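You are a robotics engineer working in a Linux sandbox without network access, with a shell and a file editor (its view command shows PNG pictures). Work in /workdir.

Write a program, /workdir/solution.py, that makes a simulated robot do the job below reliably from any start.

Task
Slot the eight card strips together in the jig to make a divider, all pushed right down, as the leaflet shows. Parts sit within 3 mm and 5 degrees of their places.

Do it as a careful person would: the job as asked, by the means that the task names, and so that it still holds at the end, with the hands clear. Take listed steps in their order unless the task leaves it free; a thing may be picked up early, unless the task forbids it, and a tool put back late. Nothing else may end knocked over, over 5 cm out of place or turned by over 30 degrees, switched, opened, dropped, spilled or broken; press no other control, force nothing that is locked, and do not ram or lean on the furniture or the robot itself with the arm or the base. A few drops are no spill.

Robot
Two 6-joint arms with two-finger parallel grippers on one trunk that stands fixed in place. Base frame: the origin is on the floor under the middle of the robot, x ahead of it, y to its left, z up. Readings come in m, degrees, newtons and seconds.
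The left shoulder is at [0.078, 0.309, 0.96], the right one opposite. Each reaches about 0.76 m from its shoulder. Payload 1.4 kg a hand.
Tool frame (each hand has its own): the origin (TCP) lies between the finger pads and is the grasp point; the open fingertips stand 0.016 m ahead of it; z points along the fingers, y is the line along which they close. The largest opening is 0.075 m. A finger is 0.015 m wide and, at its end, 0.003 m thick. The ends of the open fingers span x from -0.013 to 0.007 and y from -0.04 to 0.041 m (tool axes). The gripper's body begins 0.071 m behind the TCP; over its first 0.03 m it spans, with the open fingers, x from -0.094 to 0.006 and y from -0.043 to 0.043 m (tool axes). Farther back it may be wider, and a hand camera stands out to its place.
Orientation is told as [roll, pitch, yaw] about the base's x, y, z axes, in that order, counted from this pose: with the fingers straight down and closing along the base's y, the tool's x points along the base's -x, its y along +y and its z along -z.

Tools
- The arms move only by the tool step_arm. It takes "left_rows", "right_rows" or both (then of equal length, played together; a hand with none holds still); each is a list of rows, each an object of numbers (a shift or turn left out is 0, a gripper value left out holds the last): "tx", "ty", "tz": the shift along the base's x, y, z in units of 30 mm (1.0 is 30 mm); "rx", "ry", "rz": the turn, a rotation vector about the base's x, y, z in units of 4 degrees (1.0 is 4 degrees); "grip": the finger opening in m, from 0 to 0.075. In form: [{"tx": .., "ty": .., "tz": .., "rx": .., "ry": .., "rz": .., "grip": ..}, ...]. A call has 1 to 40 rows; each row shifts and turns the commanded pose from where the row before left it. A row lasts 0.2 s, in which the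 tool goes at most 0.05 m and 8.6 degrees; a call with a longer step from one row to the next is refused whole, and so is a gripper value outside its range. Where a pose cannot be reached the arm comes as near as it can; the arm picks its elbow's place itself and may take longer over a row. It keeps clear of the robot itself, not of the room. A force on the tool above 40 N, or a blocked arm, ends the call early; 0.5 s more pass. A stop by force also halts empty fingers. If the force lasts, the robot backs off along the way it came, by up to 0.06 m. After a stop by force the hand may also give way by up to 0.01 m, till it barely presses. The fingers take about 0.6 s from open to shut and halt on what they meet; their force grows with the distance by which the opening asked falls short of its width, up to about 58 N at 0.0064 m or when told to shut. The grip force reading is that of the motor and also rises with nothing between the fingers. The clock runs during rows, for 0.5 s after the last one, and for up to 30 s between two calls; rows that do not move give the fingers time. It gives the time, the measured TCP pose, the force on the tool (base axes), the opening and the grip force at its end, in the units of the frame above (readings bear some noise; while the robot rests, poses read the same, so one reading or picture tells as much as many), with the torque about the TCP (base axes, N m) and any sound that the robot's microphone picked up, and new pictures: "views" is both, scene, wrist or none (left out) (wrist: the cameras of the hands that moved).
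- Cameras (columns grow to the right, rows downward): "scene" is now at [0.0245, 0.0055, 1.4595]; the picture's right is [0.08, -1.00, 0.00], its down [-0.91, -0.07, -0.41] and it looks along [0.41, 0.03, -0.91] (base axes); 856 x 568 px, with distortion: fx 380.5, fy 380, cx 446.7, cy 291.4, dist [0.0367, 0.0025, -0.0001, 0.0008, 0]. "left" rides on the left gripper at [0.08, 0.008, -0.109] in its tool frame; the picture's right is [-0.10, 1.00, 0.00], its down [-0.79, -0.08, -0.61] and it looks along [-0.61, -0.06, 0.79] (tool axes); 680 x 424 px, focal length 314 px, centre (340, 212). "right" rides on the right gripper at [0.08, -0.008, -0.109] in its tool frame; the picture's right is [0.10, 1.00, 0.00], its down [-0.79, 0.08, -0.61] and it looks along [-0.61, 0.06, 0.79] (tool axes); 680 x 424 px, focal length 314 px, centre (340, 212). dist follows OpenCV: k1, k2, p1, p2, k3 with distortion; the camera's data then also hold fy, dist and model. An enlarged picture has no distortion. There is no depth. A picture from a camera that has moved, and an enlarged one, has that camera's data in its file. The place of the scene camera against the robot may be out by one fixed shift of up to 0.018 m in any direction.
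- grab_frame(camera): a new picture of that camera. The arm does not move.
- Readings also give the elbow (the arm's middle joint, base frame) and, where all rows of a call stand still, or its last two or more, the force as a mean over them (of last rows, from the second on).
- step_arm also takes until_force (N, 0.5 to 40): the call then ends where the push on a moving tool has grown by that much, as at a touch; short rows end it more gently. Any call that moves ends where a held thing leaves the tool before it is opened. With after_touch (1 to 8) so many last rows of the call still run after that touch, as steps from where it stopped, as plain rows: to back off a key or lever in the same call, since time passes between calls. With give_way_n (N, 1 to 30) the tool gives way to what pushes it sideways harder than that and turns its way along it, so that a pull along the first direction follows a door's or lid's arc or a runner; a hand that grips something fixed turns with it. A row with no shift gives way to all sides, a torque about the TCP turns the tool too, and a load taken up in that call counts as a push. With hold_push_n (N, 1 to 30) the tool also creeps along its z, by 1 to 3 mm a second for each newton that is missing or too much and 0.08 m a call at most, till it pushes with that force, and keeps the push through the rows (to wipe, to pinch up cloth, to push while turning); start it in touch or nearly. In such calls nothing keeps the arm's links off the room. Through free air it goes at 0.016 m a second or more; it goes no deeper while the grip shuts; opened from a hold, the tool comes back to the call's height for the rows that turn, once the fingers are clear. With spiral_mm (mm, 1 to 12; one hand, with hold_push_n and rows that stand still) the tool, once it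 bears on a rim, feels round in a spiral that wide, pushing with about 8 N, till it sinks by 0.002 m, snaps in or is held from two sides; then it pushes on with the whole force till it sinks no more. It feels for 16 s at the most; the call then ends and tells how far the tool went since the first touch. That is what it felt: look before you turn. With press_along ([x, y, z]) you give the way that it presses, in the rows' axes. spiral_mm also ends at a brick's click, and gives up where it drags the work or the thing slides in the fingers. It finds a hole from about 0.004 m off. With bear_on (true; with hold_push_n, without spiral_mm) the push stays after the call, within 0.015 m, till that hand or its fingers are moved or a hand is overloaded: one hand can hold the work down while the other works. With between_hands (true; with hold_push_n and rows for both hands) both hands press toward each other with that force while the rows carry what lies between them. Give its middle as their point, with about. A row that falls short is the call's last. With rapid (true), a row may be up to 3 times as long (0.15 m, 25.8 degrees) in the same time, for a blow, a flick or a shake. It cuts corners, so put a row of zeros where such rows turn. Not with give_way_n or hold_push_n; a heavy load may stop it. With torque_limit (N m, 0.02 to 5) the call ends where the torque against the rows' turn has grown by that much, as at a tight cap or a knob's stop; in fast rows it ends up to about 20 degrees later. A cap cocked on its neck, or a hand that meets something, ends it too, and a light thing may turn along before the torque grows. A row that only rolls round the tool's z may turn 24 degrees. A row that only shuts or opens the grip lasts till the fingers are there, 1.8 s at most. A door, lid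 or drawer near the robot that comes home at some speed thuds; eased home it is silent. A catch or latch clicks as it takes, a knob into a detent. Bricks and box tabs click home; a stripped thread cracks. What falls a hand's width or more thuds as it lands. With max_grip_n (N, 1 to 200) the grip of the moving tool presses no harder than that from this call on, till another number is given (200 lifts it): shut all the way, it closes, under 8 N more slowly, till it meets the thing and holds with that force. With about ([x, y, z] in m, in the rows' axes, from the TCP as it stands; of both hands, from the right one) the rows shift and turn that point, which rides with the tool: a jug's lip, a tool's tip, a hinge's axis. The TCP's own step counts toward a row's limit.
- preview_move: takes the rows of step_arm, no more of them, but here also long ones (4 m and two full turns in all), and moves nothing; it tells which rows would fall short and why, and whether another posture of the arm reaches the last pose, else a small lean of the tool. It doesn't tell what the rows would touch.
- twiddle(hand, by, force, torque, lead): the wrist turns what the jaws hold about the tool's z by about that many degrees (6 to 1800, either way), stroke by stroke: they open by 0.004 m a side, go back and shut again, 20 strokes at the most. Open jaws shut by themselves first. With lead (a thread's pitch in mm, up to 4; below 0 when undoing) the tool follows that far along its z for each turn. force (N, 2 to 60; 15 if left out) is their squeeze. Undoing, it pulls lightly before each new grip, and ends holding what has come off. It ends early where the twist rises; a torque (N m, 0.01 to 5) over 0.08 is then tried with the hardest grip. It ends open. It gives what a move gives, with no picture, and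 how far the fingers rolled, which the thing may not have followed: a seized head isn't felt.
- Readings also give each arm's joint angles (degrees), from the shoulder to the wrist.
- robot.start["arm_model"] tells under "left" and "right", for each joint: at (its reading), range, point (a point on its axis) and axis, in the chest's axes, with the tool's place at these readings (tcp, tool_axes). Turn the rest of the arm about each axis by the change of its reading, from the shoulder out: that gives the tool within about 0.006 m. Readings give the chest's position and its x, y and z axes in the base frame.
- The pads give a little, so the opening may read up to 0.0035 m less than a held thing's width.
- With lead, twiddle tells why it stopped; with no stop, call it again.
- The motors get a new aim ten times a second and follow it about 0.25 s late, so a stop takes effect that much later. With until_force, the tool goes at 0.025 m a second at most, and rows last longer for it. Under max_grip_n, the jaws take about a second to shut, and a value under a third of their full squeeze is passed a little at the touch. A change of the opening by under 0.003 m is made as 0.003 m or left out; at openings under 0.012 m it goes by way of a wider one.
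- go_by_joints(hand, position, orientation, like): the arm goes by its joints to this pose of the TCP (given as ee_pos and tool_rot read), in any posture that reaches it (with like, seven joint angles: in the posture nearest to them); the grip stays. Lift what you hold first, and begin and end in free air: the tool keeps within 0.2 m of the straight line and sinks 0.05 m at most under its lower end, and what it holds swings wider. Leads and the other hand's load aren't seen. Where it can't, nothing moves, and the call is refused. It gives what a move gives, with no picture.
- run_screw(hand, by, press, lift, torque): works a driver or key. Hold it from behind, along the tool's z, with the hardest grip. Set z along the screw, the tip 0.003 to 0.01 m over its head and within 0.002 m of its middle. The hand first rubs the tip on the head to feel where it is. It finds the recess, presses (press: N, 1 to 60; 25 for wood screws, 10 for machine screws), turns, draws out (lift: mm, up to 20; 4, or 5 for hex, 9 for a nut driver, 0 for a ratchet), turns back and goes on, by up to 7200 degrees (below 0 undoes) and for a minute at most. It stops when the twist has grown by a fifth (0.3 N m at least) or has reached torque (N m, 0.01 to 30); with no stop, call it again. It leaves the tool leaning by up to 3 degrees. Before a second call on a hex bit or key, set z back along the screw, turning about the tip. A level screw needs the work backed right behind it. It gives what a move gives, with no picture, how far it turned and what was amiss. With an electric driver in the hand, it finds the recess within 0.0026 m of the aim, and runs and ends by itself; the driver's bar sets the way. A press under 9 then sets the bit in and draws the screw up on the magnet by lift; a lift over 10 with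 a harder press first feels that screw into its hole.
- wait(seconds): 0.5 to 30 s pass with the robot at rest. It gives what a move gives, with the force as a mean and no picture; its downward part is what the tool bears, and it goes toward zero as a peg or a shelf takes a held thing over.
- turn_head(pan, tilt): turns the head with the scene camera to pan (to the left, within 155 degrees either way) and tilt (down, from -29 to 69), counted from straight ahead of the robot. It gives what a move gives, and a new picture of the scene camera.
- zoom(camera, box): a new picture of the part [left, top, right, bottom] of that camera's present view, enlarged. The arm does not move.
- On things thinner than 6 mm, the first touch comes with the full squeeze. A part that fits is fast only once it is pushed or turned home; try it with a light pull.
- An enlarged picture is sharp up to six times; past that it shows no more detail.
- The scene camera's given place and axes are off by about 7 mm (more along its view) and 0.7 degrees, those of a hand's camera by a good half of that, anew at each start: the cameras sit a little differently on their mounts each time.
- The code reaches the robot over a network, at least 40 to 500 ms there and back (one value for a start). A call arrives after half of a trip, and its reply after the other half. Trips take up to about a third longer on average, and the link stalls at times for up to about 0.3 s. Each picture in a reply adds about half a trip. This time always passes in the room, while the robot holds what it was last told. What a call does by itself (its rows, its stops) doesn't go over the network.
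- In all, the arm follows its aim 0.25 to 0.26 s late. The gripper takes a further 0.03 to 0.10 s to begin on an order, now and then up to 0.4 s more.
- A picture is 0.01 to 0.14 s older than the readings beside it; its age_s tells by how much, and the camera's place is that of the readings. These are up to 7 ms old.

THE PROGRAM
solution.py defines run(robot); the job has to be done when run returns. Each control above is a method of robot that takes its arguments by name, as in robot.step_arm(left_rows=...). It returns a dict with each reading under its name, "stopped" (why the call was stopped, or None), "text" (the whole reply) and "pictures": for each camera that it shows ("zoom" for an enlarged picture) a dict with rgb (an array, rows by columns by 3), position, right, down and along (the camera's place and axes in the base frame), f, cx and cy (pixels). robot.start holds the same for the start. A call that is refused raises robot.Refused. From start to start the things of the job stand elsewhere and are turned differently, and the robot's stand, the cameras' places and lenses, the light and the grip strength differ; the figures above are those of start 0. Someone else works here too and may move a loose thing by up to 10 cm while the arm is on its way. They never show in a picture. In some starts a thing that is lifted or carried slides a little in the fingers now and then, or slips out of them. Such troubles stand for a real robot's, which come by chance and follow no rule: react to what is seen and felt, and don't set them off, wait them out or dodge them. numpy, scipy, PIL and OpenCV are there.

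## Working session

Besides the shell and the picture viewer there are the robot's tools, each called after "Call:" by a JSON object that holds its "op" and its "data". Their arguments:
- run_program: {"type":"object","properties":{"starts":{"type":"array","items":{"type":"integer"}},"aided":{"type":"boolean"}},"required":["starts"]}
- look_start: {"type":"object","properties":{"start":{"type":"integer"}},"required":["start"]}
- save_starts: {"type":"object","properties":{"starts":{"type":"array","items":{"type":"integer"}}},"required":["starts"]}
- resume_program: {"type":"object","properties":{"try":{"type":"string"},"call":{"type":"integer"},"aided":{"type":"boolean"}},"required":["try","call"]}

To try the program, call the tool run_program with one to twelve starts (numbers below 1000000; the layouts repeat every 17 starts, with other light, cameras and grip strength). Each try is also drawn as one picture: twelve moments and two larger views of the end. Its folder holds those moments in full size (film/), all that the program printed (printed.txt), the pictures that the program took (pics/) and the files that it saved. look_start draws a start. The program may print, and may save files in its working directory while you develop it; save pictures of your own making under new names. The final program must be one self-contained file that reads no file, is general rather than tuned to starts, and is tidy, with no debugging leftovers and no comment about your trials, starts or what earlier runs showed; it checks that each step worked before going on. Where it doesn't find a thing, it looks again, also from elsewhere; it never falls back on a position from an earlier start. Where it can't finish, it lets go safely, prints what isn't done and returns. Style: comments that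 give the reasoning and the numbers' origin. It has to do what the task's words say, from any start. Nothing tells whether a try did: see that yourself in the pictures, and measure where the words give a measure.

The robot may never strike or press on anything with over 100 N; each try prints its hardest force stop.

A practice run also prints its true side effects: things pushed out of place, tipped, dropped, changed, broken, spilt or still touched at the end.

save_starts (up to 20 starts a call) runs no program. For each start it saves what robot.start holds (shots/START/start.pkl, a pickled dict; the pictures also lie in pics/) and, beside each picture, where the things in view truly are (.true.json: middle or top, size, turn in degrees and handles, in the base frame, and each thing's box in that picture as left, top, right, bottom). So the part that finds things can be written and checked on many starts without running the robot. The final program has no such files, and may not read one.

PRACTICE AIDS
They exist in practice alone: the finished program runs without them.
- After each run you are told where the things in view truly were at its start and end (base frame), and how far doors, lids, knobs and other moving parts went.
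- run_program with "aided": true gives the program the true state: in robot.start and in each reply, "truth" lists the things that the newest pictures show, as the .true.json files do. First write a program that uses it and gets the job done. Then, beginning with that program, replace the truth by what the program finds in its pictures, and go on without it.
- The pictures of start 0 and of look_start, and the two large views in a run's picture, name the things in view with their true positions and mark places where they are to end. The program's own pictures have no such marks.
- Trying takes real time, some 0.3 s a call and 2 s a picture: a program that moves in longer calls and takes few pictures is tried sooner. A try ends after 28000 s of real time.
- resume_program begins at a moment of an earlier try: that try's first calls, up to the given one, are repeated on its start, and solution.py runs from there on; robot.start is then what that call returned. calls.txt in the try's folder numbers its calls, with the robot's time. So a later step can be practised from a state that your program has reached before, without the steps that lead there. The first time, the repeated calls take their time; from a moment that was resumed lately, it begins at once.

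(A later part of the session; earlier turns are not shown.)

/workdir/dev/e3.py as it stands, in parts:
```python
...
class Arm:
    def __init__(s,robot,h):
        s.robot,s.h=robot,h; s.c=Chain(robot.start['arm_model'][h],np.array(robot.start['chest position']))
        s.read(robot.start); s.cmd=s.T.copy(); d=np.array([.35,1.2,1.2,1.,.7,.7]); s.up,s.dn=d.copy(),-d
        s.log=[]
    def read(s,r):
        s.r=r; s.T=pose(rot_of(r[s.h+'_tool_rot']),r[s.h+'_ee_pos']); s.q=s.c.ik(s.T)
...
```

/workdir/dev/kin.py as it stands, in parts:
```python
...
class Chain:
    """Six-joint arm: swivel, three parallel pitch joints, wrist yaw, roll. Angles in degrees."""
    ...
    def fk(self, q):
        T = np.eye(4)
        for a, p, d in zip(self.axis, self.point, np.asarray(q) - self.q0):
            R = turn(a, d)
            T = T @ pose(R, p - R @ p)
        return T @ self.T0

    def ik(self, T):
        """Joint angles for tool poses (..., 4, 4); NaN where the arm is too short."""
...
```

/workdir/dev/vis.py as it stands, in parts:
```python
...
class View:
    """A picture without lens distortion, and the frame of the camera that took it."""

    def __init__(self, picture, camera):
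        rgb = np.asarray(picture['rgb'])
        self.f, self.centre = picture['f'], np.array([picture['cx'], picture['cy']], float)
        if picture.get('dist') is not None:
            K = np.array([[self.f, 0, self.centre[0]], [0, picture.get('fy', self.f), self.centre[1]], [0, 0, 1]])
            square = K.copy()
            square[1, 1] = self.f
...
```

View /workdir/runs/007_start2/film.png

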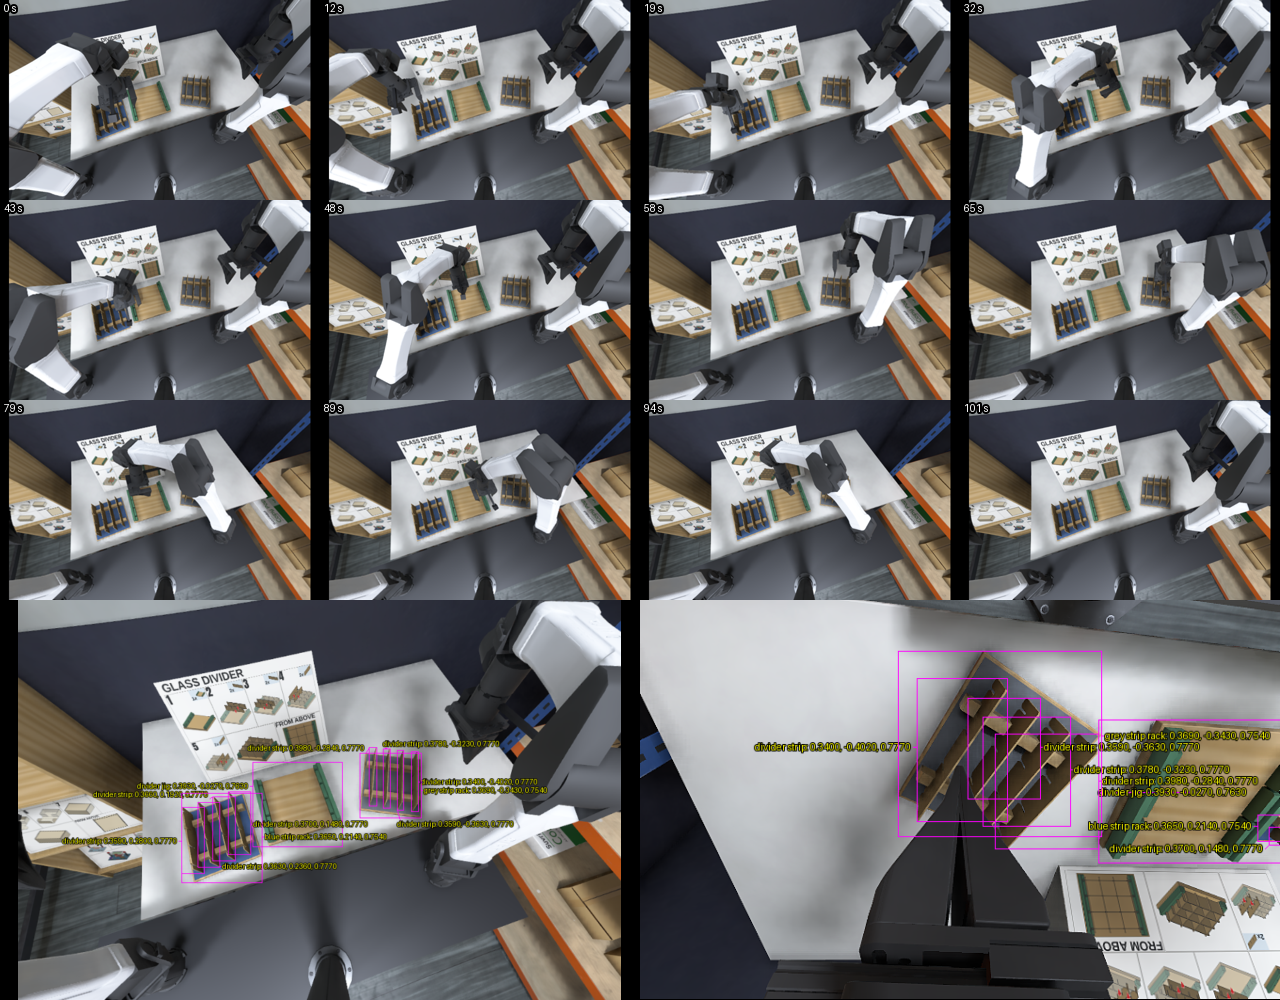

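```bash
mkdir -p /workdir/src && cd /workdir && cat > src/p1_geometry.py <<'E'
"""Slots eight card strips together in a jig to make a divider.

The strips with their slots up go into the jig's rails first, then those with their slots down go
across them. The arms know their own pose only to a centimetre and some degrees, and a slot's mouth
forgives under 3 mm, so each grip and each entry is lined up by sight: solid models of the jig, the
racks, the strips and the fingers are fitted to the edges in the head's and the hand's pictures.

Poses are 4 x 4 matrices in metres in the base frame; angles are in degrees; shapes are given in mm.
"""
from collections import namedtuple
from itertools import product

import cv2
import numpy as np
from scipy.ndimage import gaussian_filter1d
from scipy.spatial.transform import Rotation

MM = 1e-3
X, Y, Z = np.eye(3)


class Trouble(Exception):
    """A step has not worked; the text says what was seen or felt."""


# ---------------------------------------------------------------------------------------------------
# Poses
# ---------------------------------------------------------------------------------------------------

def unit(v):
    v = np.asarray(v, float)
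    return v / np.linalg.norm(v, axis=-1, keepdims=True)


def wrap(degrees):
    return (degrees + 180.0) % 360.0 - 180.0


def pose(R=None, p=(0, 0, 0)):
    T = np.eye(4)
    if R is not None:
        T[:3, :3] = R
    T[:3, 3] = p
    return T


def turn(axis, degrees):
    return Rotation.from_rotvec(axis * np.radians(degrees)).as_matrix()


def shift(x=0.0, y=0.0, z=0.0):
    return pose(None, (x, y, z))


def level(x, y, z, yaw):
    return pose(turn(Z, yaw), (x, y, z))


def yaw_of(T):
    return np.degrees(np.arctan2(T[1, 0], T[0, 0]))


def inv(T):
    return pose(T[:3, :3].T, -T[:3, :3].T @ T[:3, 3])


def carry(T, points):
    return np.asarray(points) @ T[:3, :3].T + T[:3, 3]


def twist(d):
    """The pose of a shift d[:3] and a rotation vector d[3:] (radians)."""
    return pose(Rotation.from_rotvec(d[3:]).as_matrix(), d[:3])


def untwist(T):
    return np.r_[T[:3, 3], Rotation.from_matrix(T[:3, :3]).as_rotvec()]


def difference(A, B):
    """The shift and the rotation vector (radians), in base axes, that take pose A to pose B."""
    return np.r_[B[:3, 3] - A[:3, 3], Rotation.from_matrix(B[:3, :3] @ A[:3, :3].T).as_rotvec()]


def moved(T, d):
    """Pose T after such a difference."""
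    return pose(Rotation.from_rotvec(d[3:]).as_matrix() @ T[:3, :3], T[:3, 3] + d[:3])


class Frame:
    """A pose relative to a parent frame, with the convex pieces of the body that it carries."""

    def __init__(self, T, parent=None, shape=()):
        self.T, self.parent, self.shape = np.array(T, float), parent, shape

    def world(self):
        return self.T if self.parent is None else self.parent.world() @ self.T

    def chain(self):
        return [self] + (self.parent.chain() if self.parent else [])


E
cat > src/p2_shapes.py <<'E'
# ---------------------------------------------------------------------------------------------------
# Shapes and colours, measured in the cameras' pictures
# ---------------------------------------------------------------------------------------------------

TABLE = 0.74                                # height of the table top
COLOURS = dict(table=(200, 196, 190), wood=(170, 126, 72), card=(160, 122, 72), green=(58, 104, 68),
               blue=(48, 74, 116), grey=(92, 92, 96), finger=(62, 61, 60))
SLOTS = (-82.5, -27.5, 27.5, 82.5)          # along a strip, and along the jig's rails
RACK_SLOTS = (-66.0, -22.0, 22.0, 66.0)
HALF_LENGTH, HEIGHT = 95.5, 55.7            # of a strip
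PLATE, RAIL_TOP = 18.0, 46.0                # the jig's floor and the top of its rails over the table
RACK_FLOOR, RACK_TOP = 8.7, 29.0            # where strips stand in a rack, and the top of its combs
JIG_SIZE, RACK_SIZE = (113.7, 107.5), (109.7, 94.7)     # half sizes of the bases


class Piece:
    """A convex solid between two polygons with matching corners (mm)."""

    def __init__(self, first, second, material):
        n = len(first)
        self.vertices = V = np.vstack([first, second]) * MM
        ring = [(i, (i + 1) % n) for i in range(n)]
        self.edges = np.array(ring + [(a + n, b + n) for a, b in ring] + [(i, i + n) for i in range(n)])
        a, b, c = V[np.array([(a, b, a + n) for a, b in ring] + [(0, 1, 2), (n, n + 1, n + 2)]).T]
        normals = unit(np.cross(b - a, c - a))
        self.normals = normals * np.sign(((a - V.mean(0)) * normals).sum(1))[:, None]
        self.offsets = (self.normals * a).sum(1)
        self.material = list(COLOURS).index(material)


def prism(outline, axis, lo, hi, material):
    return Piece(*(np.insert(np.array(outline, float), axis, h, 1) for h in (lo, hi)), material)


def box(x0, x1, y0, y1, z0, z1, material):
    return prism([(x0, y0), (x1, y0), (x1, y1), (x0, y1)], 2, z0, z1, material)


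def comb(slots, gap, end, root, top, bevel, end_bevel=None):
    """Outlines of the teeth between slots of half width gap; a bevel is (width, height)."""
    outlines = []
    for a, b in zip([-end] + [s + gap for s in slots], [s - gap for s in slots] + [end]):
        (wa, ha), (wb, hb) = (end_bevel if end_bevel and abs(side) == end else bevel for side in (a, b))
        outlines.append([(a, root), (b, root), (b, top - hb), (b - wb, top), (a + wa, top), (a, top - ha)])
    return outlines


def jig_shape():
    """Origin on the table under the middle; x runs from rail to rail, as the lower strips do."""
    x, y = JIG_SIZE
    pieces = [box(-x, x, -y, y, 0, PLATE, 'wood')]
    for s in (-1, 1):
        wall = [(96 * s, PLATE), (110 * s, PLATE), (110 * s, RAIL_TOP), (99 * s, RAIL_TOP), (96 * s, 40.2)]
        pieces.append(prism(wall, 1, -103.8, 103.8, 'green'))
        pieces += [prism(tooth, 0, 86.5 * s, 96 * s, 'green') for tooth in comb(SLOTS, 1.7, 103.8, PLATE, 40, (2.15, 4.2))]
    return pieces


def rack_shape(felt):
    """Origin on the table under the middle; x runs along the strips."""
    x, y = RACK_SIZE
    pieces = [box(-x, x, -y, y, 0, 7.8, 'wood'), box(3.6 - x, x - 3.6, 3.6 - y, y - 3.6, 6.8, 8.1, felt)]
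    for middle in (-55, 55):
        pieces += [prism(tooth, 0, middle - 8.1, middle + 8.1, 'wood') for tooth in comb(RACK_SLOTS, 1.83, 88, 7.8, RACK_TOP, (2, 6.5))]
    return pieces


def strip_shape(slots_up):
    """Origin at the middle of the lower edge; x runs along the strip, y through it."""
    root, x = HEIGHT - 28.7, HALF_LENGTH
    outlines = [[(-x, root), (x, root), (x, 1), (x - 1, 0), (1 - x, 0), (-x, 1)]]
    outlines += comb(SLOTS, 1.6, x, root, HEIGHT, (2.3, 6.3), (1.2, 2.3))
    return [prism([(u, z if slots_up else HEIGHT - z) for u, z in o], 1, -1.13, 1.13, 'card') for o in outlines]


def finger_shape(side):
    """A finger in the tool's axes with its pad on y = 0, from cuts across it: (z, back x, outer y)."""
    cuts = [(12.4, -2.8, 2.1), (2, -15.2, 4.2), (-10, -25.1, 5.9), (-24, -36.2, 11.1), (-44, -44, 19.7), (-54, -52, 23.5)]
    outlines = []
    for z, back, outer in cuts:
        inner = (0.11 - 0.0417 * z) * side      # the pads lean together towards the tips
        outlines.append([(back, inner, z), (7.9, inner, z), (7.9, outer * side, z), (back, outer * side, z)])
    return [Piece(a, b, 'finger') for a, b in zip(outlines, outlines[1:])]


LOWER, UPPER = 'lower', 'upper'
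STRIP_SHAPES = {LOWER: strip_shape(True), UPPER: strip_shape(False)}


class Strip(Frame):
    def __init__(self, kind, T, parent):
        super().__init__(T, parent, STRIP_SHAPES[kind])
        self.kind = kind


class Stand(Frame):
    """The jig or a rack, with the strips that stand in it."""

    def __init__(self, name, T):
        super().__init__(T, None, jig_shape() if name == 'jig' else rack_shape(name))
        self.name, self.strips = name, []
        self.size = np.array(JIG_SIZE if name == 'jig' else RACK_SIZE) * MM

    def bodies(self):
        return [self] + self.strips

    def corners(self, margin=0.0, heights=(0.0,)):
        x, y = self.size + margin
        return np.array([(a * x, b * y, z) for z in heights for a, b in ((-1, -1), (1, -1), (1, 1), (-1, 1))])


E
cat > src/p3_vision.py <<'E'
# ---------------------------------------------------------------------------------------------------
# Fitting the shapes to the edges in pictures
# ---------------------------------------------------------------------------------------------------

DARK = 25.0     # added before the logarithm, so that the grain of dark faces doesn't pass for edges


def camera_pose(picture):
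    axes = np.array([picture['right'], picture['down'], picture['along']], float).T
    return pose(Rotation.from_matrix(axes).as_matrix(), picture['position'])


class View:
    """A picture without lens distortion, and the frame of the camera that took it."""

    def __init__(self, picture, camera):
        rgb = np.asarray(picture['rgb'])
        self.f, centre = picture['f'], np.array([picture['cx'], picture['cy']], float)
        if picture.get('dist') is not None:
            K = np.array([[self.f, 0, centre[0]], [0, picture.get('fy', self.f), centre[1]], [0, 0, 1]])
            square = K.copy()
            square[1, 1] = self.f
            rgb = cv2.undistort(rgb, K, np.array(picture['dist']), None, square)
        self.centre = centre - 0.5      # the cameras count from a pixel's corner, arrays from its middle
        self.rgb, self.camera = rgb, camera
        self.size = np.array(rgb.shape[1::-1])
        self.log = np.log(rgb.astype(np.float32) + DARK)

    def pixels(self, points):
        """Where points in the camera's own axes show."""
        return self.f * points[..., :2] / np.maximum(points[..., 2:], 1e-3) + self.centre

    def project(self, points):
        return self.pixels(carry(inv(self.camera.world()), points))

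    def cast(self, bodies, pixels):
        """The depth, material, face normal and body that the ray of each pixel meets."""
        to_camera = inv(self.camera.world())
        rays = np.c_[(pixels - self.centre) / self.f, np.ones(len(pixels))]
        depth, material = np.full(len(rays), 9.0), np.zeros(len(rays), int)
        normal, owner = np.tile(Z, (len(rays), 1)), np.full(len(rays), -1)
        u, v = pixels.T
        for k, body in enumerate(bodies):
            W = body.world()
            T = to_camera @ W
            for piece in body.shape:
                corners = self.pixels(carry(T, piece.vertices))
                lo, hi = corners.min(0), corners.max(0)
                near = np.flatnonzero((u >= lo[0]) & (u <= hi[0]) & (v >= lo[1]) & (v <= hi[1]))
                if not len(near):
                    continue
                n = piece.normals @ T[:3, :3].T
                slope = rays[near] @ n.T + 1e-12
                t = (piece.offsets + n @ T[:3, 3]) / slope
                entries = np.where(slope < 0, t, -9)
                face, enter = entries.argmax(1), entries.max(1)
                hit = (enter < np.where(slope > 0, t, 9).min(1)) & (enter > 0) & (enter < depth[near])
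                i = near[hit]
                depth[i], material[i], owner[i] = enter[hit], piece.material, k
                normal[i] = piece.normals[face[hit]] @ W[:3, :3].T
        return depth, material, normal, owner


def expected_colour(material, normal):
    """Log colour of faces. The light comes from above: upright ones show 0.58 as bright as level ones."""
    shade = 0.58 + 0.42 * np.clip(normal[:, 2], -0.3, 1)
    return np.log(np.array(list(COLOURS.values()), float)[material] * shade[:, None] + DARK)


# A view, the bodies whose edges are looked for in it, and those that only hide them.
Sight = namedtuple('Sight', 'view bodies blockers')


class Edges:
    """Points on the edges that a view should show, with what the picture holds within reach pixels across each."""

    def __init__(self, sight, reach=3, spacing=7.0):
        self.view, self.bodies, self.reach = sight.view, list(sight.bodies), reach
        points, owner, tangent = self.sample(spacing)
        pixel, across = self.view.pixels(points), tangent @ np.array([[0.0, 1.0], [-1.0, 0.0]])
        solids = self.bodies + list(sight.blockers)

        # An edge shows where its own body lies on one side, nothing in front, and the two faces differ.
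        (d0, m0, n0, o0), (d1, m1, n1, o1) = (self.view.cast(solids, pixel + s * across) for s in (-0.25, 0.25))
        depth = points[:, 2]
        own = ((abs(d0 - depth) < 1.5 * MM) & (o0 == owner)) | ((abs(d1 - depth) < 1.5 * MM) & (o1 == owner))
        keep = own & (np.minimum(d0, d1) > depth - 2.5 * MM) & ((m0 != m1) | ((n0 * n1).sum(1) < 0.99))
        points, owner, tangent, pixel, across = (a[keep] for a in (points, owner, tangent, pixel, across))

        # A face under two pixels wide blurs away, so the colours are those a little off the edge.
        before, after = (expected_colour(*self.view.cast(solids, pixel + s * across)[1:3]) for s in (-1.3, 1.3))
        keep = np.linalg.norm(after - before, axis=1) > 0.3
        self.owner, self.pixel, self.across = owner[keep], pixel[keep], across[keep]
        self.points = carry(self.view.camera.world(), points[keep])
        self.peak, self.place = self.respond(tangent[keep], (after - before)[keep])

    def sample(self, spacing):
        """Points along all edges of the bodies (camera axes), evenly spaced in the picture."""
        to_camera = inv(self.view.camera.world())
        ends = [carry(to_camera @ b.world(), np.vstack([p.vertices[p.edges] for p in b.shape])) for b in self.bodies]
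        owner, ends = np.repeat(np.arange(len(ends)), [len(e) for e in ends]), np.vstack(ends)
        ahead = ends[:, :, 2].max(1) > 0.04
        for a in (0, 1):    # cut edges off 3 cm before the camera
            near = ahead & (ends[:, a, 2] < 0.03)
            p, q = ends[near, a], ends[near, 1 - a]
            ends[near, a] = p + (q - p) * ((0.03 - p[:, 2]) / (q[:, 2] - p[:, 2]))[:, None]
        span = np.diff(self.view.pixels(ends), axis=1)[:, 0]
        length = np.linalg.norm(span, axis=1)
        count = np.where(ahead & (length > 4), np.ceil(length / spacing), 0).astype(int)
        edge = np.repeat(np.arange(len(ends)), count)
        s = (np.arange(len(edge)) - np.repeat(np.cumsum(count) - count, count) + 0.5) / count[edge]
        a, b = ends[edge, 0], ends[edge, 1]
        points = a + (b - a) * (s * a[:, 2] / (s * a[:, 2] + (1 - s) * b[:, 2]))[:, None]
        pixel = self.view.pixels(points)
        inside = ((pixel > 3) & (pixel < self.view.size - 4)).all(1)
        edge = edge[inside]
        return points[inside], owner[edge], span[edge] / length[edge, None]

    def respond(self, tangent, step):
        """The strength (0 to 1) and the exact place of each colour step of the expected kind."""
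        offsets = np.arange(-self.reach - 2, self.reach + 3, dtype=np.float32)
        if not len(step):
            return np.zeros((2, 0, len(offsets) - 4), np.float32)
        line = self.pixel[:, None] + offsets[None, :, None] * self.across[:, None]
        profile = sum(cv2.remap(self.view.log, (line + k * tangent[:, None]).astype(np.float32), None, cv2.INTER_LINEAR,
                                borderMode=cv2.BORDER_REPLICATE) for k in (-1.5, 0, 1.5)) / 3
        slope = gaussian_filter1d(profile, 0.9, axis=1, order=1)
        contrast = np.linalg.norm(step, axis=1, keepdims=True)
        way = (step / contrast).astype(np.float32)[:, None]
        along = (slope * way).sum(2)
        # Shading changes all channels alike and is forgiven; a step of the wrong hue is not.
        rest = (slope - along[..., None] * way)[:, 2:-2]
        hue = np.linalg.norm(rest - rest.mean(2, keepdims=True), axis=2)
        left, mid, right = along[:, 1:-3], along[:, 2:-2], along[:, 3:-1]
        is_peak = (mid > left) & (mid >= right) & (mid > 0.02)
        strength = np.tanh(mid / (0.04 + 0.05 * contrast)) ** 2 * np.exp(-(hue / (0.3 * abs(mid) + 0.01)) ** 2)
        fraction = 0.5 * (left - right) / np.minimum(left - 2 * mid + right, -1e-6)
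        return np.where(is_peak, strength, 0).astype(np.float32), offsets[2:-2] + np.where(is_peak, fraction, 0)

    def jacobian(self, frames):
        """Pixels across each edge for each of the frames' six small motions in their own axes."""
        C = self.view.camera.world()
        p = carry(inv(C), self.points)
        gradient = np.c_[self.across, -(self.across * p[:, :2]).sum(1) / p[:, 2]] * (self.view.f / p[:, 2:]) @ C[:3, :3].T
        columns = []
        for frame in frames:
            share = np.array([frame in b.chain() for b in self.bodies], float)[self.owner] - (frame in self.view.camera.chain())
            W = frame.world()
            local = gradient @ W[:3, :3]
            columns.append(np.c_[local, np.cross(carry(inv(W), self.points), local)] * share[:, None])
        return np.hstack(columns)

    def match(self, offset, blur):
        """For points moved across by offset: the weight, place and best strength of the steps near them."""
        w = self.peak * np.exp(-0.5 * ((self.place - offset[:, None]) / blur) ** 2)
        total = w.sum(1)
        return total / (total + 0.15), (w * self.place).sum(1) / (total + 1e-9), w.max(1, initial=0)

    def confirmed(self):
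        return self.match(np.zeros(len(self.owner)), 1.2)[2] > 0.2


def tally(edges, *bodies):
    """The share of these bodies' edge points that the pictures confirm, and the number of points."""
    hits = np.concatenate([e.confirmed()[np.array([b in bodies for b in e.bodies])[e.owner]] for e in edges])
    return hits.sum() / max(len(hits), 1), len(hits)


def fit(sights, free, reaches, tries=3000):
    """Moves frames till the bodies' edges lie on those in the pictures; returns each sight's Edges.

    free maps each frame to how far off it may be: six standard deviations in its own axes (mm, degrees).
    reaches tells for each round how many pixels it looks across; the first round begins with a search.
    """
    frames, start = list(free), [f.T.copy() for f in free]
    sd = np.concatenate([np.r_[np.array(s[:3]) * MM, np.radians(s[3:])] for s in free.values()]) + 1e-9
    for stage, reach in enumerate(reaches):
        wide = stage == 0 and tries
        edges = [Edges(sight, reach, 10.0 if wide else 6.0) for sight in sights]
        J = [e.jacobian(frames) * sd for e in edges]
        gone = np.concatenate([untwist(inv(s) @ f.T) for s, f in zip(start, frames)]) / sd
        guesses = [0 * gone] + (search(edges, J, gone, tries) if wide else [])
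        blurs = (3, 2.5, 2, 1.5, 1.5, 1.2, 1.2) if reach > 5 else (1.5, 1.2, 1, 0.8, 0.8)
        _, x = max((settle(edges, J, gone, x, blurs) for x in guesses), key=lambda result: result[0])
        for frame, d in zip(frames, (x * sd).reshape(-1, 6)):
            frame.T = frame.T @ twist(d)
    return [Edges(sight) for sight in sights]


def settle(edges, J, gone, x, blurs):
    """Weighted least squares from the guess x (standard deviations) on ever sharper edges: score and result."""
    for blur in blurs:
        H, g, score = np.eye(len(x)), -gone, -((gone + x) ** 2).sum()
        for e, j in zip(edges, J):
            weight, place, best = e.match(j @ x, blur)
            weight = weight * 0.3 / blur ** 2       # neighbours on an edge err alike, so each counts for less
            H, g, score = H + j.T @ (j * weight[:, None]), g + j.T @ (weight * place), score + best.sum()
        x = np.linalg.solve(H, g)
    return score, x


def search(edges, J, gone, tries):
    """Random search from blurred to sharp edges; returns the three best distinct guesses."""
    rng, reach = np.random.default_rng(0), edges[0].reach
    peak, J = np.vstack([e.peak for e in edges]), np.vstack(J).astype(np.float32)
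    if not len(J):
        return []
    pick = rng.permutation(len(J))[:500]
    share, peak, J = len(J) / len(pick), peak[pick], J[pick]
    rows, gap = np.arange(len(J))[:, None] * (2 * reach + 3), np.arange(2 * reach + 1)
    metric = J.T @ J / len(J)       # the mean square of pixels that a change of the guess makes
    x = np.vstack([0 * gone, rng.normal(size=(tries, len(gone))) - gone])
    for blur in np.geomspace(max(reach / 6, 2.5), 1.5, 5):
        kernel = np.exp(-0.5 * ((gap[:, None] - gap) / blur) ** 2).astype(np.float32)
        table = np.pad(np.tanh(1.5 * peak @ kernel), ((0, 0), (1, 1))).ravel()
        index = np.clip((J @ x.T.astype(np.float32) + reach + 1.5).astype(int), 0, 2 * reach + 2)
        score = table[index + rows].sum(0) * share - ((x + gone) ** 2).sum(1)
        best = []
        for i in np.argsort(-score)[:300]:
            if len(best) < 10 and all((x[i] - b) @ metric @ (x[i] - b) > 0.5 * blur ** 2 for b in best):
                best.append(x[i])
        spread = np.linalg.cholesky(np.linalg.inv(metric * len(gone) / (2.5 * blur ** 2) + 4 * np.eye(len(gone))))
        around = np.repeat(best, tries // 20, 0)
        x = np.vstack([best, around + rng.normal(size=around.shape) @ spread.T])
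    return best[:3]


# ---------------------------------------------------------------------------------------------------
# Finding the jig and the racks anywhere on the table, by their colours
# ---------------------------------------------------------------------------------------------------

CELL = 5 * MM
MAP_X, MAP_Y = np.arange(0.05, 0.9, CELL), np.arange(-0.75, 0.75, CELL)    # all that the arms can reach


def colour_maps(view):
    """Maps of the table from above, at half the stands' height: how far each cell shows each colour."""
    x, y = np.meshgrid(MAP_X, MAP_Y, indexing='ij')
    pixel = view.project(np.stack([x, y, np.full(x.shape, TABLE + 0.025)], -1)).astype(np.float32)
    rgb = np.log(cv2.remap(cv2.GaussianBlur(view.rgb, (0, 0), 0.8), pixel, None, cv2.INTER_LINEAR) + 8.0)
    # The table is the brightest large thing before the robot; its colour takes the camera's cast out.
    middle = rgb[(abs(x - 0.47) < 0.12) & (abs(y) < 0.5)]
    r, g, b = np.moveaxis(rgb - np.median(middle[middle.sum(1) > np.percentile(middle.sum(1), 65)], axis=0), -1, 0)

    def over(value, lo, hi):
        return np.clip((value - lo) / (hi - lo), 0, 1)
    neutral = 1 - over(np.maximum(abs(r - b), abs(g - r)), 0.12, 0.25)
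    return dict(wood=over(r - b, 0.25, 0.45) * over(r - g, 0.0, 0.1), green=over(g - np.maximum(r, b), 0.08, 0.2),
                blue=over(b - r, 0.2, 0.4) * over(b - g, 0.05, 0.15), grey=neutral * over(-g, 0.55, 0.75),
                table=neutral * over(g, -0.75, -0.45))


def likely_places(maps, name, count=3):
    """The places (x, y, yaw) where the colours look most like the jig or like the rack with that felt."""
    size = JIG_SIZE if name == 'jig' else RACK_SIZE
    grid = np.arange(-0.2, 0.201, CELL) / MM
    scores, yaws = [], np.arange(0, 180, 5)
    for yaw in yaws:
        u, v = abs(np.stack(np.meshgrid(grid, grid, indexing='ij'), -1) @ turn(Z, yaw)[:2, :2]).transpose(2, 0, 1)
        beyond = np.maximum(u - size[0], v - size[1])

        def mean(colour, region):
            return cv2.filter2D(colour.astype(np.float32), -1, (region / region.sum()).astype(np.float32))
        score = 0.7 * mean(maps['table'], (beyond > 10) & (beyond < 30))
        if name == 'jig':
            score += mean(maps['green'], (u > 85) & (beyond < 0)) + 0.5 * mean(maps['wood'] - maps['green'], (u < 75) & (beyond < 0))
        else:
            # Strips hide much of the felt, so a quarter of each colour is enough.
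            felt, wood = mean(maps[name], beyond < 0), mean(maps['wood'], beyond < 0)
            score += felt + wood + 2 * np.minimum(np.minimum(felt, wood), 0.25) - 3 * mean(maps['green'], beyond < 0)
        scores.append(score)
    best, which = np.max(scores, 0), np.argmax(scores, 0)
    places = []
    for _ in range(count):
        i, j = np.unravel_index(best.argmax(), best.shape)
        places.append((MAP_X[i], MAP_Y[j], yaws[which[i, j]]))
        best[np.hypot(MAP_X[:, None] - MAP_X[i], MAP_Y - MAP_Y[j]) < 0.1] = -9
    return places


E
cat > dev/dbg2.py <<'E'
import json, pickle, time, os, sys
np.set_printoptions(precision=2,suppress=True,linewidth=170)
def loadpic(path):
    d=json.load(open(path+'.json')); d['rgb']=cv2.imread(path+'.png')[...,::-1].copy(); return d
def draw(e,scale=1):
    im=cv2.resize(e.view.rgb[...,::-1],None,fx=scale,fy=scale,interpolation=cv2.INTER_CUBIC)
    for p,n,b in zip(e.pixel,e.across,e.confirmed()):
        t=np.array([n[1],-n[0]])*1.5
        a,c=[tuple(int(x) for x in (((p+s*t)+.5)*scale-.5)*16) for s in(-1,1)]
        cv2.line(im,a,c,(255,255,0) if b else (0,0,255),1,cv2.LINE_AA,4)
    return im
def sheet(ims,name,cols=2,w=856):
    ims=[cv2.resize(i,(w,int(w*i.shape[0]/i.shape[1])),interpolation=cv2.INTER_AREA if i.shape[1]>w else cv2.INTER_CUBIC) for i in ims]
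    h=max(i.shape[0] for i in ims); ims=[np.pad(i,((0,h-i.shape[0]),(0,0),(0,0))) for i in ims]
    while len(ims)%cols: ims.append(ims[0]*0)
    cv2.imwrite(name,np.vstack([np.hstack(ims[i:i+cols]) for i in range(0,len(ims),cols)]))
def show(T):
    d=untwist(T) if np.ndim(T)==2 else T
    return ' '.join('%.1f'%x for x in np.r_[d[:3]*1e3,np.degrees(d[3:])])
E
cat > dev/t_det.py <<'E'
for f in('src/p1_geometry','src/p2_shapes','src/p3_vision','dev/dbg2'): exec(open(f+'.py').read())
ims=[]
for s in range(17):
    r=pickle.load(open(f'shots/{s}/start.pkl','rb')); pic=r['pictures']['scene']; v=View(pic,Frame(camera_pose(pic)))
    t=time.time(); M=colour_maps(v); out=''; B=[]
    f=f'shots/{s}/pics/000_scene.true.json'; tr={x['name']:x for x in json.load(open(f))['things']} if os.path.exists(f) else {}
    for name,tn in(('jig','divider jig'),('blue','blue strip rack'),('grey','grey strip rack')):
        res=[]
        for i,(x,y,yaw) in enumerate(likely_places(M,name,2)):
            for dy in((0,) if name=='jig' else(0,90)):
                st=Stand(name,level(x,y,TABLE,yaw+dy))
                if name!='jig': st.strips=[Strip(LOWER if name=='blue' else UPPER,shift(0,k*MM,RACK_FLOOR*MM),st) for k in RACK_SLOTS]
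                E=fit([Sight(v,st.bodies(),())],{st:(15,15,10,.3,.3,6)},(20,8,4),1500)
                res.append((tally(E,*st.bodies())[0],i,st))
        res.sort(key=lambda r:-r[0]); sc,i,st=res[0]; B+=st.bodies()
        e=''
        if tn in tr: e=' err %s %d'%(np.round((st.T[:2,3]-tr[tn]['centre'][:2])*1e3),(yaw_of(st.T)-tr[tn]['yaw']-(0 if name=='jig' else 90)+90)%180-90)
        else: e=' at %s %d'%(np.round(st.T[:2,3],3),yaw_of(st.T))
        out+=' | %s %.2f(%.2f) #%d%s'%(name,sc,res[1][0],i,e)
    print(s,'%.1fs'%(time.time()-t),out)
    if s in(0,3,5,7,13,14): ims.append(draw(Edges(Sight(v,B,())),2)[200:800,300:1500]); ims.append((np.stack([M['blue']+.3*M['table'],M['green']+.3*M['table']+.5*M['wood'],M['wood']+.3*M['table']+.15*M['grey']],-1).clip(0,1)*255).astype(np.uint8)[::-1,::-1].copy())
sheet(ims,'view/m.png',4,480)
E
python dev/t_det.py
```

```text
0 1.2s  | jig 0.83(0.40) #0 at [ 0.46 -0.04] 19 | blue 0.84(0.76) #0 at [0.57 0.22] -2 | grey 0.74(0.27) #0 at [ 0.55 -0.33] 9
1 1.2s  | jig 0.67(0.23) #0 err [-17. -10.] 1 | blue 0.59(0.19) #0 err [-20. -10.] 0 | grey 0.60(0.22) #0 err [-14.  -9.] 0
2 1.2s  | jig 0.81(0.40) #0 err [-18.  13.] 0 | blue 0.70(0.26) #0 err [-20.  13.] 0 | grey 0.60(0.52) #1 err [-24. 570.] 31
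3 1.2s  | jig 0.83(0.37) #0 at [ 0.45 -0.01] 98 | blue 0.91(0.33) #0 at [0.52 0.27] 1 | grey 0.76(0.17) #0 at [ 0.48 -0.26] 4
4 1.2s  | jig 0.77(0.36) #0 err [-7.  6.] 0 | blue 0.17(0.13) #1 err [ -28. -287.] 43 | grey 0.76(0.25) #0 err [-7.  7.] 0
5 1.2s  | jig 0.89(0.33) #0 err [ 17. -20.] 0 | blue 0.90(0.28) #0 err [ 17. -21.] 0 | grey 0.63(0.21) #0 err [ 17. -21.] 0
6 1.2s  | jig 0.81(0.38) #0 err [ 8. -4.] 0 | blue 0.73(0.30) #0 err [ 9. -4.] 0 | grey 0.72(0.25) #0 err [10. -4.] 0
7 1.2s  | jig 0.92(0.35) #0 err [-10.   3.] -1 | blue 0.86(0.68) #0 err [-3.  4.] 0 | grey 0.68(0.21) #0 err [-13.   3.] -1
8 1.2s  | jig 0.85(0.43) #0 err [ 1. 14.] 0 | blue 0.94(0.73) #0 err [ 4. 14.] 0 | grey 0.70(0.22) #0 err [ 1. 15.] 0
9 1.3s  | jig 0.76(0.29) #0 err [-2. 15.] 0 | blue 0.75(0.27) #0 err [ 1. 16.] 0 | grey 0.77(0.68) #0 err [-3. 15.] 0
10 1.4s  | jig 0.82(0.33) #0 err [14.  2.] 0 | blue 0.88(0.30) #0 err [18.  4.] 0 | grey 0.52(0.15) #0 err [17.  4.] 0
11 1.7s  | jig 0.73(0.34) #0 err [-7. -1.] 0 | blue 0.72(0.70) #1 err [ -23. -564.] 48 | grey 0.72(0.62) #0 err [-8. -0.] 0
12 1.6s  | jig 0.68(0.35) #0 err [-27.  -1.] 0 | blue 0.83(0.24) #0 err [-25.   1.] 0 | grey 0.37(0.13) #0 err [-24.   0.] 0
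13 1.7s  | jig 0.86(0.37) #0 at [0.34 0.04] 125 | blue 0.66(0.24) #0 at [0.37 0.32] 3 | grey 0.63(0.59) #1 at [0.37 0.32] 3
14 1.6s  | jig 0.80(0.33) #0 at [ 0.52 -0.08] 15 | blue 0.89(0.83) #1 at [ 0.55 -0.38] -1 | grey 0.85(0.29) #0 at [ 0.55 -0.38] -1
15 1.6s  | jig 0.69(0.06) #0 err [-7.  9.] 0 | blue 0.57(0.21) #1 err [-6. 10.] 0 | grey 0.55(0.52) #0 err [-5. 11.] 0
16 1.6s  | jig 0.80(0.36) #0 err [-15.  21.] 0 | blue 0.75(0.25) #0 err [-18.  22.] 0 | grey 0.67(0.33) #0 err [-12.  23.] 0
```

View /workdir/view/m.png

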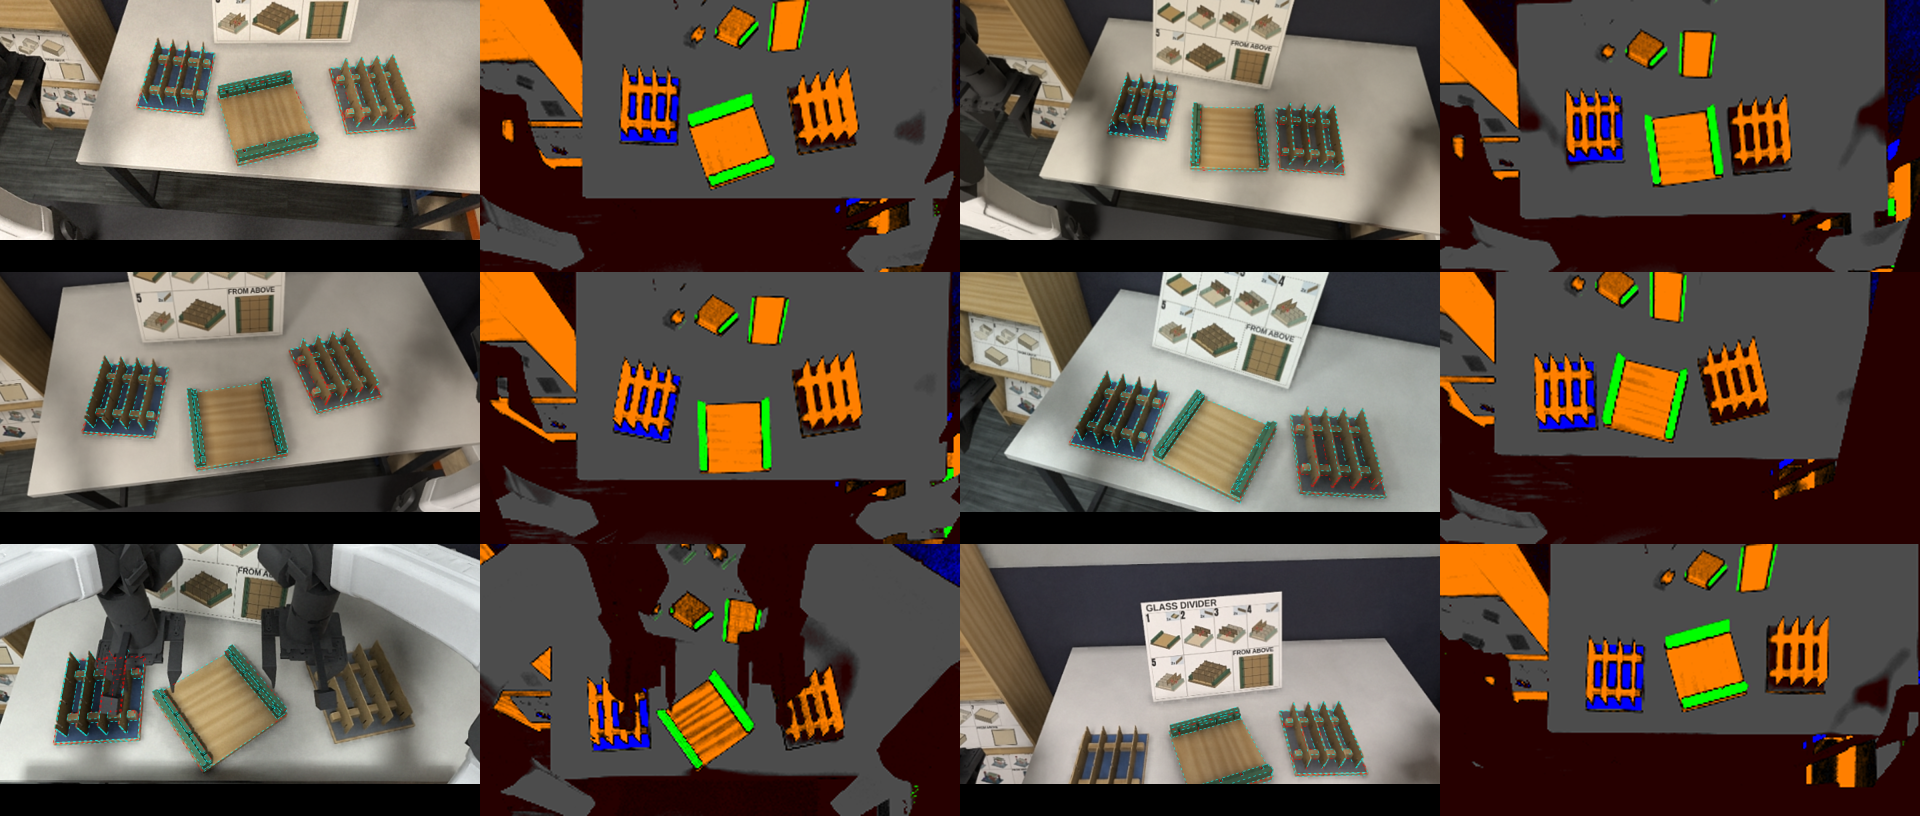

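```bash
cd /workdir && cat runs/007_start2/pics/002_scene.json; echo; cat runs/007_start2/pics/003_zoom.json; echo; python - <<'E'
import pickle,numpy as np
exec(open('src/p1_geometry.py').read()); Rot=Rotation
from PIL import Image
print(Image.open('runs/007_start2/pics/003_zoom.png').size)
exec(open('dev/kin.py').read())
r=pickle.load(open('shots/2/start.pkl','rb'))
for h in('left','right'):
  c=Chain(r['arm_model'][h],np.array(r['chest position'])); rng=np.random.default_rng(0)
  E=[]
  for i in range(50):
    q=np.array([0,20,70,60,90,0])+rng.normal(size=6)*[30,15,15,15,20,40]; T=c.fk(q); E.append(difference(T,c.fk(c.ik(T))))
  print(np.abs(E).max(0)*1e3, c.q0)
L=pickle.load(open('runs/007_start2/log.pkl','rb')); print(L[2][-1]['text'][:1500])
E
```

```text
{"position": [0.0223, -0.0217, 1.4601], "right": [-0.303, -0.953, 0.0], "down": [-0.8645, 0.2748, -0.4209], "along": [0.4011, -0.1275, -0.9071], "f": 347.0, "cx": 446.7, "cy": 291.4, "fy": 346.6, "dist": [0.0367, 0.0025, -0.0001, 0.0008, 0], "model": "radial", "age_s": 0.035}
{"position": [0.0223, -0.0217, 1.4601], "right": [-0.303, -0.953, 0.0], "down": [-0.8645, 0.2748, -0.4209], "along": [0.4011, -0.1275, -0.9071], "f": 1518.8, "cx": 639.5, "cy": 355.6, "age_s": 0.032}
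(856, 569)
[0.03332202 0.02947114 0.05821588 0.05890529 0.06625552 0.04190218] [43.58 15.53 82.55 81.31 89.5  42.92]
[0.06488156 0.06687216 0.08589217 0.20262028 0.16016314 0.18029205] [-41.95   5.05  88.61  85.88  90.37 -41.44]
time: 4.5
left_ee_pos: [0.2474, 0.4306, 1.001]
left_tool_rot: [0.3, 0.5, 0.4]
left_wrist_force: [-2.0, -1.4, -2.1]
left_ft_torque: [0.02, 0.02, 0.08]
left_grip_width: 0.0749
left_grip_force: 0.1
left_joint angles: [-29.2, -1.0, 0.0, 100.9, 80.4, 90.5, -28.7]
left_elbow: [0.0729, 0.3069, 1.224]
right_ee_pos: [0.2479, -0.4361, 1.002]
right_tool_rot: [0.5, 1.2, 1.1]
right_wrist_force: [1.6, -1.2, 0.9]
right_ft_torque: [-0.01, 0.03, 0.06]
right_grip_width: 0.0749
right_grip_force: 0.1
right_joint angles: [-30.1, 0.5, 0.0, 99.4, 81.4, 90.2, -31.2]
right_elbow: [0.0788, -0.3111, 1.2239]
right joints allow a turn about the tool's z of: [160.0, -90.0]
chest position: [0.0001, -0.0001, 0.9601]
chest axes: [[1.0, 0.0, 0.0], [0.0, 1.0, 0.0], [0.0, 0.0, 1.0]]
head pan, tilt: [-17.6, 65.1]
```

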